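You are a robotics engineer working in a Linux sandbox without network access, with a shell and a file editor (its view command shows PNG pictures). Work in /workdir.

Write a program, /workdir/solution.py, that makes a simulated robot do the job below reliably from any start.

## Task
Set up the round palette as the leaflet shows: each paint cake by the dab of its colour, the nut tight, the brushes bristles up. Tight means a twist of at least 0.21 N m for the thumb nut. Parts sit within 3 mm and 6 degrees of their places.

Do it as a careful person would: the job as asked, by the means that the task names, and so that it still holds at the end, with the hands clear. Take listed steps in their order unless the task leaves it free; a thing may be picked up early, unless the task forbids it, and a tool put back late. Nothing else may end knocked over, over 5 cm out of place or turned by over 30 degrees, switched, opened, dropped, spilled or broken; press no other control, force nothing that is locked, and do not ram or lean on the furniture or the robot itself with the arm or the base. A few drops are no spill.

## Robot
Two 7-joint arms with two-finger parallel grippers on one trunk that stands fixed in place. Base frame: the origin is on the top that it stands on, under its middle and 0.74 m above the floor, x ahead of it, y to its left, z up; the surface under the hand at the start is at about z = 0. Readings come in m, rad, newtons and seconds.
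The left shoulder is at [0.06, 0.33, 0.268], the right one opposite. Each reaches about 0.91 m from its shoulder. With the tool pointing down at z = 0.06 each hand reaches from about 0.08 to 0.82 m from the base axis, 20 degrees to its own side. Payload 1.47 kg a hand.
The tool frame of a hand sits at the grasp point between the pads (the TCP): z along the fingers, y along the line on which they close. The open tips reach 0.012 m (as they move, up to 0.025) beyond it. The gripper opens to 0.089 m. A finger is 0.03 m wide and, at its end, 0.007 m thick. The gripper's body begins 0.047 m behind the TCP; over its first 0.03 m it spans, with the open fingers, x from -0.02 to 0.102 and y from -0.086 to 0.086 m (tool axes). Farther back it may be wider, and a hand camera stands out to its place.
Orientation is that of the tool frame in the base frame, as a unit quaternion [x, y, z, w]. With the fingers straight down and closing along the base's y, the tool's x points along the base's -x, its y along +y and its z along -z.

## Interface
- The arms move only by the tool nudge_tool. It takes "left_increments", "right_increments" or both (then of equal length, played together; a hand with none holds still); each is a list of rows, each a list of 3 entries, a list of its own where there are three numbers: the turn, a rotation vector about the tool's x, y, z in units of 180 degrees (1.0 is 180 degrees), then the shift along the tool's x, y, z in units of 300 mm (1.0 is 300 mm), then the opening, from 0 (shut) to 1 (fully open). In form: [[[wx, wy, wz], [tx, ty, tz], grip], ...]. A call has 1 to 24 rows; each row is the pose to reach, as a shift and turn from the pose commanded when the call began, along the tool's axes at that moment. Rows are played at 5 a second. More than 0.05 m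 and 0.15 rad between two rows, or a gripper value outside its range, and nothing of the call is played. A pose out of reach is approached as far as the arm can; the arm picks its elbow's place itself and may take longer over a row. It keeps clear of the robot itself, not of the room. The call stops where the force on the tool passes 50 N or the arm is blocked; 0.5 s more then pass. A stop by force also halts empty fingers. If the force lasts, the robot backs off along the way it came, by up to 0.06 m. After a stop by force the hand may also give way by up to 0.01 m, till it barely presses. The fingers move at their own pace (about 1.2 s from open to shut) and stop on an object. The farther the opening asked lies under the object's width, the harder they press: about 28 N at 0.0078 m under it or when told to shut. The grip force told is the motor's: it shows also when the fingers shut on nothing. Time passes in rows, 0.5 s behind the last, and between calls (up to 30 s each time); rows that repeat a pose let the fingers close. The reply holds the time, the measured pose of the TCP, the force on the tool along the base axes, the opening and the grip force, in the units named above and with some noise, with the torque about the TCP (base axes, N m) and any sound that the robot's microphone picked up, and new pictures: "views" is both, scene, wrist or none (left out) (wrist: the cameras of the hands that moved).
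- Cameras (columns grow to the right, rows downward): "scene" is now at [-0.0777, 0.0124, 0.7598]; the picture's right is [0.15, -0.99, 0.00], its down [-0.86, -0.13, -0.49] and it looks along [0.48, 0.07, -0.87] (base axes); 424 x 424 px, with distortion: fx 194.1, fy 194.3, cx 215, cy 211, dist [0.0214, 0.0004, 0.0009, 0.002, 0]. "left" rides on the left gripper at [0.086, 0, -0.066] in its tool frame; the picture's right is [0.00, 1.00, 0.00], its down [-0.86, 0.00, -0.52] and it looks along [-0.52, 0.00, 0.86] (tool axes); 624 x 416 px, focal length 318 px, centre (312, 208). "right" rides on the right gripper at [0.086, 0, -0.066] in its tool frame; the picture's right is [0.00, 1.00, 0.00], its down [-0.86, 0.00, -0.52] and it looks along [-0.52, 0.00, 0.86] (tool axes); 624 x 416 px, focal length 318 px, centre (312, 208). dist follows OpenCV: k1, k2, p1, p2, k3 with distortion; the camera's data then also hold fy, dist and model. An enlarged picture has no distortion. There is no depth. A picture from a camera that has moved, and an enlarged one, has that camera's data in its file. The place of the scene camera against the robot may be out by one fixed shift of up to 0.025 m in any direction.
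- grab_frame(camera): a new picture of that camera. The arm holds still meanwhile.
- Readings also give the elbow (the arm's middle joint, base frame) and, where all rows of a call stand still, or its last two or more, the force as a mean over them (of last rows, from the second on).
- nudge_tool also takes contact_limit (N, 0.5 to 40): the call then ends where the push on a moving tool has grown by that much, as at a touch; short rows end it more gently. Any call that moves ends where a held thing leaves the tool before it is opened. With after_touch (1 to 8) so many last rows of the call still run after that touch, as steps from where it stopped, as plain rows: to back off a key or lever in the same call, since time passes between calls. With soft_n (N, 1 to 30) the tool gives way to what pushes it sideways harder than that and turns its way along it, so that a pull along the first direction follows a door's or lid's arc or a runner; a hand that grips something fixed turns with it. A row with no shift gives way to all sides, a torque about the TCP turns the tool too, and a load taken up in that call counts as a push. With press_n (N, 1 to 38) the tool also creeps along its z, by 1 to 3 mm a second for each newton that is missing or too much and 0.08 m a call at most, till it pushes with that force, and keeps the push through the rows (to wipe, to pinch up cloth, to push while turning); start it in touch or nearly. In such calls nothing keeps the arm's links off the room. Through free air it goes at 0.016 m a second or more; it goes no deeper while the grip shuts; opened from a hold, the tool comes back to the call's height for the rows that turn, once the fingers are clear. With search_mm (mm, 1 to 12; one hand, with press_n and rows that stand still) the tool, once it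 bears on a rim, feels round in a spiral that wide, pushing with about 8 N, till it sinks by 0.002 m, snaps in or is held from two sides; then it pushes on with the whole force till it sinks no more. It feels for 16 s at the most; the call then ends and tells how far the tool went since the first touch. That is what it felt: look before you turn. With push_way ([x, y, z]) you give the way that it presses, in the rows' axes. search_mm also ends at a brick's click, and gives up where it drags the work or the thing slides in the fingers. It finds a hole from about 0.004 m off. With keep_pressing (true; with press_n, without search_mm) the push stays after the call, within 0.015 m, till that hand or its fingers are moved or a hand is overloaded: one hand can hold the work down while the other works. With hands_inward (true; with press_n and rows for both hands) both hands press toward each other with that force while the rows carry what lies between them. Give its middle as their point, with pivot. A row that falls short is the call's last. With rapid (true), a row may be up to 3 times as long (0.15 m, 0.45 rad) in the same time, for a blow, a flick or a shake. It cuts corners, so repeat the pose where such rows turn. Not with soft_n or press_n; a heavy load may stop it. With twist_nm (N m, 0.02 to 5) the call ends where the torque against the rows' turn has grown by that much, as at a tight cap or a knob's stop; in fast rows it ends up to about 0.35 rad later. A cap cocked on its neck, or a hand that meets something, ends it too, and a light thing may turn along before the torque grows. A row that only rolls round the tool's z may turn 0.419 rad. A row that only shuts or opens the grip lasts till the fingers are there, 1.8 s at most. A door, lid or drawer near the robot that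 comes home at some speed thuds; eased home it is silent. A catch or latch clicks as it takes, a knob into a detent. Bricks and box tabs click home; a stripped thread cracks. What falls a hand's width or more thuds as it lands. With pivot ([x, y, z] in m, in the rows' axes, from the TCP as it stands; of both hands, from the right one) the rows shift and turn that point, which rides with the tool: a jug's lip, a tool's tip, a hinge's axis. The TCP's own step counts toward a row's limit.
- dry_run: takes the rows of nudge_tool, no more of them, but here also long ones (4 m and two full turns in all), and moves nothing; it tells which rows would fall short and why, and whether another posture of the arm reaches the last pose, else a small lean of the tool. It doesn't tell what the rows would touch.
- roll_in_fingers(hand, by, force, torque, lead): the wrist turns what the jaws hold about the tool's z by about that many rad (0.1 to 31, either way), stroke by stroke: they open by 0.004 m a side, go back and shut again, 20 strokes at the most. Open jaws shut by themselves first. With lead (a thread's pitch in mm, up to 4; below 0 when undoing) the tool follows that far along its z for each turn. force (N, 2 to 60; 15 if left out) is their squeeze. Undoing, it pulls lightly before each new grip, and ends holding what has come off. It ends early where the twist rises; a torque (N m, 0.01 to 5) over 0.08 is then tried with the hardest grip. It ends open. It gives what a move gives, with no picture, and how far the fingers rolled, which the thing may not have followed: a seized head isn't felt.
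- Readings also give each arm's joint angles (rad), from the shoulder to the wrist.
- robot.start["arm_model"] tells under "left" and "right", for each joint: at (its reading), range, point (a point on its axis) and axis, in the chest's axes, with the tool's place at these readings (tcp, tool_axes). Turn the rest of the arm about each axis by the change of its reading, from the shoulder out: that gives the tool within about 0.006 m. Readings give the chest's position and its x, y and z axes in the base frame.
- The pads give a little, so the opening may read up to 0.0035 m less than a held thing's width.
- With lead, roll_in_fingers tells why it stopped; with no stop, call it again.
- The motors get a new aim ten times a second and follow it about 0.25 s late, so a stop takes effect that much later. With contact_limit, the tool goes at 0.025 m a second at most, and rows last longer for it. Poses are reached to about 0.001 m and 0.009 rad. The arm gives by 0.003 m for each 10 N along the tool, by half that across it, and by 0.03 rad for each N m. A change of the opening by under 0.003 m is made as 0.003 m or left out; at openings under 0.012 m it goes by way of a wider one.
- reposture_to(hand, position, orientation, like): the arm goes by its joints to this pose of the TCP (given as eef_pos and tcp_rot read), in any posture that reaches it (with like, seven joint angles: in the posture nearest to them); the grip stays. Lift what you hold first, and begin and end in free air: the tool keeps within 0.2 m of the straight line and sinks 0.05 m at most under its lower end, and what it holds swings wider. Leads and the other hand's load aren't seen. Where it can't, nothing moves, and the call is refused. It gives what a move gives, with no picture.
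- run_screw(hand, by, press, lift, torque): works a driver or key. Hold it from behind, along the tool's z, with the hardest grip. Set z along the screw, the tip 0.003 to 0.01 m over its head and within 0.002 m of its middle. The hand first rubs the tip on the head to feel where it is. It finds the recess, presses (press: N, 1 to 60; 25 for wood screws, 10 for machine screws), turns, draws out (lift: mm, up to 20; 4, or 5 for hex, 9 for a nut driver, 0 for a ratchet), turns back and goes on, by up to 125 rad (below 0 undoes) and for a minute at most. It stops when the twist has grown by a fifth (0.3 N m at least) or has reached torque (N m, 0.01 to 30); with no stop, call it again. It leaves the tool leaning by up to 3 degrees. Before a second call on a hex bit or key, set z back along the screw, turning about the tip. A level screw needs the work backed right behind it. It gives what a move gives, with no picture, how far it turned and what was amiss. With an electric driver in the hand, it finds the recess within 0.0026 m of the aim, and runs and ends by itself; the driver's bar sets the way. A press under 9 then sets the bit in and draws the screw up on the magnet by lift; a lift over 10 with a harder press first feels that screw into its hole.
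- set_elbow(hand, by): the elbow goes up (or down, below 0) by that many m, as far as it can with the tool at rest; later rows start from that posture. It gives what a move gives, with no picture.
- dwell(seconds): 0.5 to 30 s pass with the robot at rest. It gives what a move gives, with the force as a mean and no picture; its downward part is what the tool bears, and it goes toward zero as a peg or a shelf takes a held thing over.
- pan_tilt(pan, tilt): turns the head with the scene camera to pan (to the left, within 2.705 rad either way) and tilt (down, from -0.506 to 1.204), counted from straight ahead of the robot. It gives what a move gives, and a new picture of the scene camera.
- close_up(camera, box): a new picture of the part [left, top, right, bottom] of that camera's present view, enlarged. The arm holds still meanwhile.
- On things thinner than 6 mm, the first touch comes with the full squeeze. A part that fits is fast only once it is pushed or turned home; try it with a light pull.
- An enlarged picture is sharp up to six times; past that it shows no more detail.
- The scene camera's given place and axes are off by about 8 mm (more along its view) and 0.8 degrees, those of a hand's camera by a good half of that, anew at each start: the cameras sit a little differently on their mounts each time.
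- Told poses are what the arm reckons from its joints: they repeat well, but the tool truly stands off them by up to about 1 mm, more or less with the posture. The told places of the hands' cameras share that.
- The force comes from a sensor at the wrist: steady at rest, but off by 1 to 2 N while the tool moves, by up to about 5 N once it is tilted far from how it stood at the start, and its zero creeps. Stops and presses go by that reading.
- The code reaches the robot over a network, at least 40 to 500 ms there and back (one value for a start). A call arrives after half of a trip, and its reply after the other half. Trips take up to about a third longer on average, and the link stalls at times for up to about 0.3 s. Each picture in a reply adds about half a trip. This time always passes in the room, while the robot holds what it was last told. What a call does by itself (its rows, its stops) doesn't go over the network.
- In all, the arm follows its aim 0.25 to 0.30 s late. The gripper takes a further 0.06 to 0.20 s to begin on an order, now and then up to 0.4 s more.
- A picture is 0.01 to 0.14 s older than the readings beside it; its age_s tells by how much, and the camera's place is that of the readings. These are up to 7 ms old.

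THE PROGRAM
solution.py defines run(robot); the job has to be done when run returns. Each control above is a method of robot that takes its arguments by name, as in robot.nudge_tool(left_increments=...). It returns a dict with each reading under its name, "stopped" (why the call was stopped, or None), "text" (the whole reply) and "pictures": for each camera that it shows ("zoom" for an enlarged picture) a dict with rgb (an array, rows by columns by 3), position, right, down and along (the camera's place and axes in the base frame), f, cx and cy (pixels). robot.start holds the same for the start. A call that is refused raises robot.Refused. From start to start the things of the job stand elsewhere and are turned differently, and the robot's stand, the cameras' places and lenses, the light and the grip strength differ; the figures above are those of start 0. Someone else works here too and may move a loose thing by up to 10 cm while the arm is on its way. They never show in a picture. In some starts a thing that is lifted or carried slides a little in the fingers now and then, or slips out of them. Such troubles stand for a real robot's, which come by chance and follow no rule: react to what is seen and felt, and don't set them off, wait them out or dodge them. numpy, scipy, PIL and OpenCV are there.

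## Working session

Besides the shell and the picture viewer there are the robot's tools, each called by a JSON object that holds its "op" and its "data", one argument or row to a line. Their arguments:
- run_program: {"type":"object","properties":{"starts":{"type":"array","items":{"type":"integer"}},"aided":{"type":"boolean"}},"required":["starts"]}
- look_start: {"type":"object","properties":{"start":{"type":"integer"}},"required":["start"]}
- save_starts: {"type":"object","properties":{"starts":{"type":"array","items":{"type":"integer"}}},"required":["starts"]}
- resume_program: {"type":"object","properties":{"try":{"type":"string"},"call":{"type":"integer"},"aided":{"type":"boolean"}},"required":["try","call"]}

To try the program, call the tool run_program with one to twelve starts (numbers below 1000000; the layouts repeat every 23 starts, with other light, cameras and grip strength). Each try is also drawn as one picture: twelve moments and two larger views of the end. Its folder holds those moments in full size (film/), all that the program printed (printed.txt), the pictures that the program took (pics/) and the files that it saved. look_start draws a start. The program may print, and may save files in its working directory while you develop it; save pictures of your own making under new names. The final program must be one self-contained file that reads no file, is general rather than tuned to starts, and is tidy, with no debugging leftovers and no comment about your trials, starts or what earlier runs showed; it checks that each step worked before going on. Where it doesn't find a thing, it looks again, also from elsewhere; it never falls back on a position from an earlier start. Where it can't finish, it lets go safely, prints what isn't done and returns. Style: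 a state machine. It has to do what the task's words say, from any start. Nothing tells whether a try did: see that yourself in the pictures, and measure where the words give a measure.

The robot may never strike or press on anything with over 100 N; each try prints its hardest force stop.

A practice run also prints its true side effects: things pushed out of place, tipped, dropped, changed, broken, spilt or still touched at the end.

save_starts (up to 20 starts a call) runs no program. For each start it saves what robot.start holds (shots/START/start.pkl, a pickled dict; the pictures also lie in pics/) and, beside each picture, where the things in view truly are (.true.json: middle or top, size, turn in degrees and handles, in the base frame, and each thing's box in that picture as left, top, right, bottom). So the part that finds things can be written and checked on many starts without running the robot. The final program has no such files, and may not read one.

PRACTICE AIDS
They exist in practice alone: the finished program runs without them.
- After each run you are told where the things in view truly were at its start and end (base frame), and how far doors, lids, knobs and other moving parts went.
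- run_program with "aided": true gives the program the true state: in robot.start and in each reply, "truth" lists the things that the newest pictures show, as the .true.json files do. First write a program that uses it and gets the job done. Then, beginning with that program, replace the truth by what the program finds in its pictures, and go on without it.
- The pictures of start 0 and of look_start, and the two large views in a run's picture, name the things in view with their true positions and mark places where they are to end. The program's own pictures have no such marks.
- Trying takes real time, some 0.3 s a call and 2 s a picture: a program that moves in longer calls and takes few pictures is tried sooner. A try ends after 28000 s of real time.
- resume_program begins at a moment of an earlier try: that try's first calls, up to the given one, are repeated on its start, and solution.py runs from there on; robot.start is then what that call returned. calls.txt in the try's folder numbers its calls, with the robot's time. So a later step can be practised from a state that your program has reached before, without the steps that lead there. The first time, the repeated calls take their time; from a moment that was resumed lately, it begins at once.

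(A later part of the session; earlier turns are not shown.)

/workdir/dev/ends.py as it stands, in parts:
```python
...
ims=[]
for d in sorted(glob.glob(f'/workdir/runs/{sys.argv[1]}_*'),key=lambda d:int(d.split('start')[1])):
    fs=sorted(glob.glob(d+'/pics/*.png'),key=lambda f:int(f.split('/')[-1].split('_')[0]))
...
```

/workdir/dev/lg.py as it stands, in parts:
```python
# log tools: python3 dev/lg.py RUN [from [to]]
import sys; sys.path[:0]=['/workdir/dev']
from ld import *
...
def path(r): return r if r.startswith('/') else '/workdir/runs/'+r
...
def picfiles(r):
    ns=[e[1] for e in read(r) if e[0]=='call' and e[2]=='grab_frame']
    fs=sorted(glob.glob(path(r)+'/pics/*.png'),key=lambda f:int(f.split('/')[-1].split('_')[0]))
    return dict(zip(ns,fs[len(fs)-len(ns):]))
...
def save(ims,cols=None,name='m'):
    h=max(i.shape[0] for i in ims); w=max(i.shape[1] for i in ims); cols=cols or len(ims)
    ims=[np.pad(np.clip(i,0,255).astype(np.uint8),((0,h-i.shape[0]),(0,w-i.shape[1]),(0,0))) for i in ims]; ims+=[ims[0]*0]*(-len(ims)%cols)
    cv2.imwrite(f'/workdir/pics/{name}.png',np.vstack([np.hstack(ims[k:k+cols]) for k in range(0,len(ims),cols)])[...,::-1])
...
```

```bash
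cd /workdir && cat src/p9_job.py
```

```text
# ---------------------------------------------------------------------------------------------
# The job
# ---------------------------------------------------------------------------------------------

SURVEY_SPOTS = np.array([(0.32, 0, 0), (0.55, 0.1, 0), (0.12, 0.1, 0),
                         (0.3, 0.38, 0), (0.55, 0.5, 0), (0.2, 0.68, 0)])       # on the left side
SLIM_OPENING = 0.012
NEARBY = 0.14               # how far from its last place a part is looked for first
STRAY = 0.008               # how far beside its reckoned place a part may go in
GUARD_N, INSERT_N, PULL_N = 5, 8, 3
MISSES = 4                  # setbacks with a part in the hand, after which it is gripped anew
PATIENCE = 20               # setbacks without progress, after which the job is given up
REVIEWS = 3
# Besides setbacks: what a picture raises that shows nothing to measure.
TROUBLES = (Setback, ValueError, IndexError, cv2.error)


class State(Enum):
    SURVEY = auto()
    CHOOSE = auto()
    SEARCH = auto()
    APPROACH = auto()
    GRASP = auto()
    CARRY = auto()
    ALIGN = auto()
    INSERT = auto()
    TIGHTEN = auto()
    RELEASE = auto()
    VERIFY = auto()
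    SET_DOWN = auto()
    RECOVER = auto()
    REVIEW = auto()
    FINISH = auto()
    DONE = auto()


class Job:
    """The state machine. Each state is the method of its name, which returns the next state."""

    def __init__(self, robot):
        link = Link(robot)
        self.room = Room([Arm(link, side) for side in ("left", "right")])
        self.eyes = Eyes(link, self.room)
        self.slots = leaflet_slots()
        self.room.parts = [Part(slot.kind, slot.colour) for slot in self.slots if not slot.screwed]
        self.arm = self.room.arms[0]    # the arm at work
        self.slot = self.part = None    # the step in hand
        self.surveyed = False
        self.toured = deque(maxlen=30)  # (spot, view): what the next views of these spots should vary
        self.progress = 0               # the most slots that have been filled so far
        self.setbacks = 0               # since the last progress
        self.misses = 0                 # setbacks since the part was gripped
        self.reviews = 0

    def run(self):
        state = State.SURVEY
        while state is not State.DONE:
            state = self.step(state)

    def step(self, state):
        try:
            return getattr(self, state.name.lower())()
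        except TROUBLES as trouble:
            print(f"{state.name.lower()}: {trouble}")
            return State.RECOVER

    # -- helpers ------------------------------------------------------------------------------

    def tool_for(self, pose):
        """The tool pose, nearest to the present one, that has the part at pose."""
        arm = self.arm
        return matched(self.part.kind, pose, arm.aim @ arm.hold) @ inverse(arm.hold)

    def over_seat(self, height):
        return self.tool_for(self.room.dish @ self.slot.pose @ frame(height * UP))

    def gap_to_seat(self):
        return (self.arm.pose @ self.arm.hold)[2, 3] - self.slot.pose[2, 3]

    def open_side(self, slot):
        """The direction from which a slot is seen best: from above and from outside the dish."""
        return unit(unit(self.room.dish[:3, :3] @ slot.pose[:3, 3] * [1, 1, 0]) + UP)

    def move(self, goal, **options):
        """A straight move that nothing should stop."""
        stopped = self.arm.glide(goal, **options)
        if stopped:
            raise Setback(f"the {self.arm.side} hand was stopped: {stopped}")

    def tour(self, arm, spots, distance):
        """Views of those of the spots that the arm can get over, one by one."""
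        self.arm = arm
        arm.set_opening(SLIM_OPENING)
        for spot in spots:
            earlier = [view for at, view in self.toured if view.arm is arm and norm(at - spot) < 0.05]
            with suppress(NoWay):
                view = self.eyes.look_at(arm, spot, distance, earlier=earlier)
                self.toured.append((spot, view))
                yield view

    def sweep(self, arm):
        return self.tour(arm, SURVEY_SPOTS * [1, arm.outward, 1], 0.48)

    def search_views(self):
        """Views round the part's last place, then of the dish, then all over the table."""
        room = self.room
        for pose in (self.part.pose, room.dish):
            if pose is not None:
                spot = pose[:3, 3] * [1, 1, 0]
                arm = min(room.arms, key=lambda arm: norm(arm.shoulder - spot) - 0.1 * (arm is self.arm))
                yield from self.tour(arm, [spot, spot], 0.36)
        for arm in (self.arm, room.other(self.arm)):
            yield from self.sweep(arm)

    def sight_part(self):
        """Looks at the part under the open hand. Returns the tool pose that grips it."""
        part, expected = self.part, self.part.pose[:3, 3]
        self.eyes.notice([self.eyes.snap(self.arm)], NEARBY, expected)
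        if not part.merit or norm(part.pose[:3, 3] - expected) > 0.015:
            raise Setback(f"the {part} is not where it was")
        return self.tool_for(part.pose)

    def line_up_with_holes(self, view):
        """Lays the brush's slot through its holes in the two plates, as these sit now."""
        hole = PLATE_HOLES[norm(PLATE_HOLES[:, :2] - self.slot.pose[:2, 3]).argmin()]
        lower, upper = (slot for slot in self.slots if slot.kind is PLATE)
        seat = self.eyes.seat_of(view, upper.part, upper)
        if seat is not None:
            upper.part.seat = seat
        bottom, top = (apply(slot.part.seat, hole[None])[0] for slot in (lower, upper))
        axis = unit(top - bottom)
        self.slot.pose = aligned(frame(bottom + axis * (BRUSH.height - PLATE.height) / 2), axis)

    def check_load(self):
        if not self.arm.is_gripping():
            raise Setback(f"the {self.part} has left the fingers")

    def lower(self):
        """Lowers the part in its slot until it touches."""
        axis = (self.room.dish @ self.slot.pose)[:3, 2]
        self.arm.glide(moved(self.arm.aim, -axis * (self.gap_to_seat() + 0.006)),
                       stride=0.01, contact_limit=INSERT_N)

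    def is_home(self):
        """Whether the part is far enough in to be let go; the nut has to stand a light pull."""
        self.check_load()
        gap = self.gap_to_seat()
        if norm(self.arm.pose[:2, 3] - self.over_seat(gap)[:2, 3]) > STRAY:
            raise Setback(f"the {self.part} has slid past its place")
        if self.part.kind is not NUT or gap > NUT.drop:
            return gap <= self.part.kind.drop
        self.arm.press_down(GUARD_N)
        stopped = self.arm.rise(0.01, stride=0.0015, contact_limit=PULL_N)
        if stopped and self.gap_to_seat() < gap + 0.001:
            return True
        self.lower()
        return False

    def let_go(self):
        """Opens the fingers just enough; the part stays where it is."""
        arm, part = self.arm, self.part
        part.pose = arm.pose @ arm.hold
        arm.set_opening(2 * part.kind.radius + RELEASE_PLAY)
        arm.load = None

    def put_down(self):
        """Lowers the load until it touches whatever is below, and lets go."""
        self.arm.rise(-self.arm.lowest() - 0.003, stride=0.02, contact_limit=GUARD_N)
        self.let_go()
        self.part.lose()

    def back_off(self):
        """Gets the hand up into free air; a load that is gone or stuck is given up."""
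        arm = self.arm
        if arm.load and (not arm.is_gripping() or arm.rise(0.015, stride=0.005, contact_limit=INSERT_N)):
            self.let_go()
            self.part.lose()
        if not arm.load and arm.is_gripping():
            arm.set_opening(arm.opening + RELEASE_PLAY)
        if arm.lowest() < CRUISE + BRUSH.height:
            arm.rise(max(CRUISE - arm.lowest(), 0.02), stride=0.02, contact_limit=2 * INSERT_N)

    def enter(self, slot, seat):
        """Notes that the part sits in that slot, at seat."""
        self.part.seat, self.part.merit, slot.part = seat, 1.0, self.part
        self.room.place_dish(self.room.dish)
        self.room.shunned, self.misses = [], 0
        self.toured.clear()
        filled = sum(slot.part is not None for slot in self.slots)
        if filled > self.progress:
            self.progress, self.setbacks = filled, 0

    def strike(self, part):
        """Notes that a part is not in its place after all."""
        part.lose()
        for slot in self.slots:
            if slot.part is part:
                slot.part = None

    # -- states -------------------------------------------------------------------------------

    def survey(self):
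        """Charts the table, calibrates both cameras on the dish and finds the parts."""
        room, eyes = self.room, self.eyes
        arms = sorted(room.arms, key=lambda arm: arm.outward * arm.pose[1, 3])
        for arm in arms:
            arm.mat_colour = None
        views = [view for arm in arms for view in self.sweep(arm)]
        if not eyes.spot_dish(views):
            raise Setback("the dish is not to be seen")
        eyes.chart(views)
        for self.arm in reversed(arms):
            views.append(eyes.calibrate(self.arm))
        table = eyes.chart(views)
        eyes.notice(views, 0.4)
        room.clutter = clutter(*table, room.solids())
        self.surveyed = True
        return State.CHOOSE

    def choose(self):
        """Takes up the leaflet's next step."""
        self.slot = next((slot for slot in self.slots if slot.part is None), None)
        if self.slot is None:
            return State.REVIEW
        if self.slot.screwed:
            self.part = self.slots[self.slots.index(self.slot) - 1].part
            return State.TIGHTEN
        self.part = min(filter(self.slot.is_for, self.room.loose()),
                        key=lambda part: (part.merit > 0, part.attempts))
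        return State.APPROACH if self.part.merit else State.SEARCH

    def search(self):
        """Looks for a part that is lost; it may turn out to sit in its place."""
        part, tried = self.part, []
        for view in self.search_views():
            self.eyes.notice([view], 0.4)
            if not part.merit:
                with suppress(NoWay):
                    self.eyes.seek(view, part, tried)
            if part.merit:
                seat = inverse(self.room.dish) @ part.pose
                for slot in self.slots:
                    if slot.part is None and slot.is_for(part) and slot.holds(seat):
                        self.enter(slot, matched(part.kind, seat, slot.pose))
                        break
                return State.CHOOSE
        raise Setback(f"the {part} is not to be found")

    def approach(self):
        """Brings an open hand over the part and looks whether it is still there."""
        room, part, kind = self.room, self.part, self.part.kind
        part.attempts += 1
        to_slot, to_mat = partial(place_ways, room, part, self.slot), partial(lay_ways, room, part)
        choice = (choose_grip(room, part, fitting_holds(kind), to_slot, self.arm)
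                  or choose_grip(room, part, spare_holds(kind), to_mat, self.arm))
        if choice is None:
            part.lose()
            raise Setback(f"no hand can take the {part}")
        self.arm, self.arm.hold, picks = choice
        room.make_way_for(self.arm)
        self.arm.set_opening(2 * kind.radius + FINGER_PLAY)
        room.travel_by_any(self.arm, picks)
        self.move(moved(self.sight_part(), min(lift_for(kind, part.pose), 0.05) * UP))
        return State.GRASP

    def grasp(self):
        """Goes down to the part, grips it and lifts it."""
        arm, part, width = self.arm, self.part, 2 * self.part.kind.radius
        goal = self.sight_part()
        self.room.shun(arm, goal)
        if self.room.finger_room(goal[None], arm.opening, part)[0] < 0.001:
            raise Setback(f"there is no room for the fingers at the {part}")
        if norm(goal[:2, 3] - arm.aim[:2, 3]) > 0.001:
            self.move(moved(goal, (arm.aim[2, 3] - goal[2, 3]) * UP))
        stopped = arm.glide(goal, contact_limit=GUARD_N) and arm.pose[2, 3] > goal[2, 3] + 0.002
        if not stopped:
            arm.set_opening(width - SQUEEZE)
        if stopped or not arm.is_gripping() or arm.opening > width + 0.003:
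            part.lose()
            raise Setback(f"the fingers have not got the {part}")
        arm.load, self.misses = part, 0
        self.move(moved(goal, lift_for(part.kind, part.pose) * UP), stride=0.02)
        self.check_load()
        return State.CARRY

    def carry(self):
        """Takes the part over its slot. A hand with a brush cannot see the dish from there."""
        arm, part = self.arm, self.part
        if part.kind is BRUSH or self.misses:
            view = self.eyes.view_dish(arm)
            self.eyes.measure_hold(view)
            if part.kind is BRUSH:
                self.line_up_with_holes(view)
        ways = place_ways(self.room, part, self.slot, arm, arm.hold)
        if not ways:
            return State.SET_DOWN
        self.room.travel_by_any(arm, ways)
        self.check_load()
        return State.ALIGN

    def align(self):
        """Measures the part in the fingers against the dish, from high up and from just above."""
        arm, eyes, kind = self.arm, self.eyes, self.part.kind
        side_view = eyes.view_from_aside(arm) if kind is BRUSH else None
        view = eyes.snap(arm)
        if kind is BRUSH:
            unmoved = side_view is None or eyes.register(side_view)
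        else:
            unmoved = eyes.follow_dish(view)
        eyes.measure_hold(view, side_view)
        if not unmoved and not self.misses:
            raise Setback("the dish is not where it was")
        if not self.room.descents(arm, self.over_seat(0)[None], self.slot.rise,
                                  2 * kind.radius + RELEASE_PLAY, self.part):
            raise Setback(f"as the {self.part} sits in the fingers, they have no room")
        self.move(self.over_seat(self.slot.mouth + 0.012), stride=0.02, contact_limit=INSERT_N)
        if kind is not BRUSH:
            view = eyes.snap(arm)
            eyes.measure_hold(view)
            eyes.follow_dish(view)
        return State.INSERT

    def insert(self):
        """Lowers the part until it touches; if that is too early, presses and feels for the hole."""
        arm, part = self.arm, self.part
        self.move(self.over_seat(self.slot.mouth + 0.005), stride=0.01, contact_limit=INSERT_N)
        self.lower()
        feel = {"search_mm": 4}
        aids = {BRUSH: [{}, {}, {}], NUT: [feel]}.get(part.kind, [{}, {}, feel, {}])
        while not self.is_home():
            gap = self.gap_to_seat()
            if not aids:
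                self.room.shun(arm, self.over_seat(0))
                raise Setback(f"the {part} stopped {gap * 1000:.1f} mm over its seat")
            arm.press_down(INSERT_N, **aids.pop(0))
            if part.kind.drop < self.gap_to_seat() < gap - 0.003:
                self.lower()
        if self.gap_to_seat() < -0.004:
            raise Setback(f"the {part} has met nothing at its seat")
        return State.RELEASE

    def tighten(self):
        """Grips the nut from straight above and screws it down until it takes the twist."""
        room, nut, hold = self.room, self.part, hold_for(NUT, NUT.grips[0])
        if self.misses:
            self.eyes.view_dish(self.arm)
        if not place_ways(room, nut, self.slot, self.arm, hold):
            self.arm = room.other(self.arm)
        arm, arm.hold = self.arm, hold
        room.make_way_for(arm)
        arm.set_opening(2 * NUT.radius + RELEASE_PLAY)
        room.travel_by_any(arm, place_ways(room, nut, self.slot, arm, hold))
        if not self.eyes.follow_dish(self.eyes.snap(arm)) and not self.misses:
            raise Setback("the dish is not where it was")
        for _ in range(6):
            to_go = max(nut.seat[2, 3] - self.slot.pose[2, 3], 0)
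            self.move(self.over_seat(to_go), contact_limit=GUARD_N)
            stopped = arm.roll(20, force=15, torque=TIGHTENING_NM, lead=THREAD_PITCH_MM)["stopped"]
            nut.seat[2, 3] = self.slot.pose[2, 3] + self.gap_to_seat()
            if stopped and "torque" in stopped and self.gap_to_seat() < SEAT_SHIFT:
                return State.RELEASE
        self.strike(nut)
        raise Setback("the nut does not get tight")

    def release(self):
        self.let_go()
        self.part.pose = self.room.dish @ self.slot.pose
        self.move(self.over_seat(self.slot.rise), stride=0.02)
        return State.VERIFY

    def verify(self):
        """Looks whether the part sits in its slot, from other sides if need be."""
        eyes, part, slot = self.eyes, self.part, self.slot
        views = [] if part.kind is BRUSH else [eyes.snap(self.arm)]
        seat = eyes.seat_of(views[0], part, slot) if views and eyes.follow_dish(views[0]) else None
        while seat is None and len(views) < 3:
            views.append(eyes.view_dish(self.arm, 0.15, views, [self.open_side(slot)]))
            seat = eyes.seat_of(views[-1], part, slot)
        if seat is None:
            self.strike(part)
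            raise Setback(f"the {part} does not sit in its place")
        self.enter(slot, seat)
        return State.CHOOSE

    def set_down(self):
        """Lays the load on a free spot, so that it can be gripped anew."""
        room, arm = self.room, self.arm
        way = room.travel_by_any(arm, lay_ways(room, self.part, arm, arm.hold))
        room.shun(arm, way.top)
        self.put_down()
        return State.RECOVER

    def recover(self):
        """Gets the hand clear after a setback and decides where to go on."""
        self.setbacks += 1
        self.misses += 1
        if self.setbacks > PATIENCE:
            return State.FINISH
        loaded = self.arm.load is not None
        self.back_off()
        if not self.surveyed:
            return State.SURVEY
        if self.arm.load:
            return State.CARRY if self.misses < MISSES else State.SET_DOWN
        if loaded and norm((inverse(self.room.dish @ self.slot.pose) @ self.part.pose)[:2, 3]) < STRAY:
            return State.VERIFY
        return State.CHOOSE

    def review(self):
        """Looks whether the cakes and brushes, which nothing fastens, are all still in place."""
        if self.reviews == REVIEWS:
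            return State.FINISH
        self.reviews += 1
        self.arm.set_opening(SLIM_OPENING)
        doubtful, views = [slot for slot in self.slots if slot.kind in (CAKE, BRUSH)], []
        while doubtful and len(views) < 5:
            sides = [self.open_side(doubtful[0])] if views else []
            view = self.eyes.view_dish(self.arm, 0.15, views, sides)
            views.append(view)
            doubtful = [slot for slot in doubtful if self.eyes.seat_of(view, slot.part, slot) is None]
        for slot in doubtful:
            print(f"review: the {slot} does not sit in its place")
            self.strike(slot.part)
        return State.CHOOSE if doubtful else State.FINISH

    def finish(self):
        """Lets go, takes the hands clear and tells what is not done."""
        try:
            if self.arm.load:
                self.put_down()
            self.back_off()
            for arm in (self.arm, self.room.other(self.arm)):
                self.room.park(arm)
        except TROUBLES as trouble:
            print(f"finish: {trouble}")
        missing = [str(slot) for slot in self.slots if slot.part is None]
        print("not in place: " + ", ".join(missing) if missing else "the palette is set up")
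        return State.DONE


def run(robot):
    Job(robot).run()
```

```bash
cd /workdir && cat > /tmp/big.py <<'E'
import sys; sys.path[:0]=['/workdir/dev']
from lg import *
ims=[]
for d in sorted(glob.glob(f'/workdir/runs/{sys.argv[1]}_*'),key=lambda d:int(d.split('start')[1])):
    if len(sys.argv)>2 and d.split('start')[1] not in sys.argv[2:]: continue
    fs=sorted(glob.glob(d+'/pics/*.png'),key=lambda f:int(f.split('/')[-1].split('_')[0]))
    for f in fs[-3:]:
        im=cv2.imread(f)[40:340,162:462,::-1].copy()
        im=cv2.resize(im,None,fx=1.33,fy=1.33,interpolation=cv2.INTER_CUBIC)
        cv2.putText(im,d.split('start')[1]+' '+f.split('/')[-1][:-4],(5,25),0,.7,(255,255,0),2); ims.append(im)
save(ims,3)
E
python3 /tmp/big.py 037 2006 2009 2004; ls runs/037_start2009/pics | tail -5; grep -n "TIGHTENING_NM\|SEAT_SHIFT\|SEAT_TILT" solution.py
```

```text
579_left.png
583_left.json
583_left.png
587_left.json
587_left.png
87:TIGHTENING_NM = 0.30            # the task asks for 0.21 at least
88:SEAT_SHIFT, BRUSH_SEAT_SHIFT, SEAT_TURN = 0.0025, 0.005, np.radians(5.5)
292:        return (shift < (BRUSH_SEAT_SHIFT if self.kind is BRUSH else SEAT_SHIFT)
2298:            stopped = arm.roll(20, force=15, torque=TIGHTENING_NM, lead=THREAD_PITCH_MM)["stopped"]
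2300:            if stopped and "torque" in stopped and self.gap_to_seat() < SEAT_SHIFT:
```

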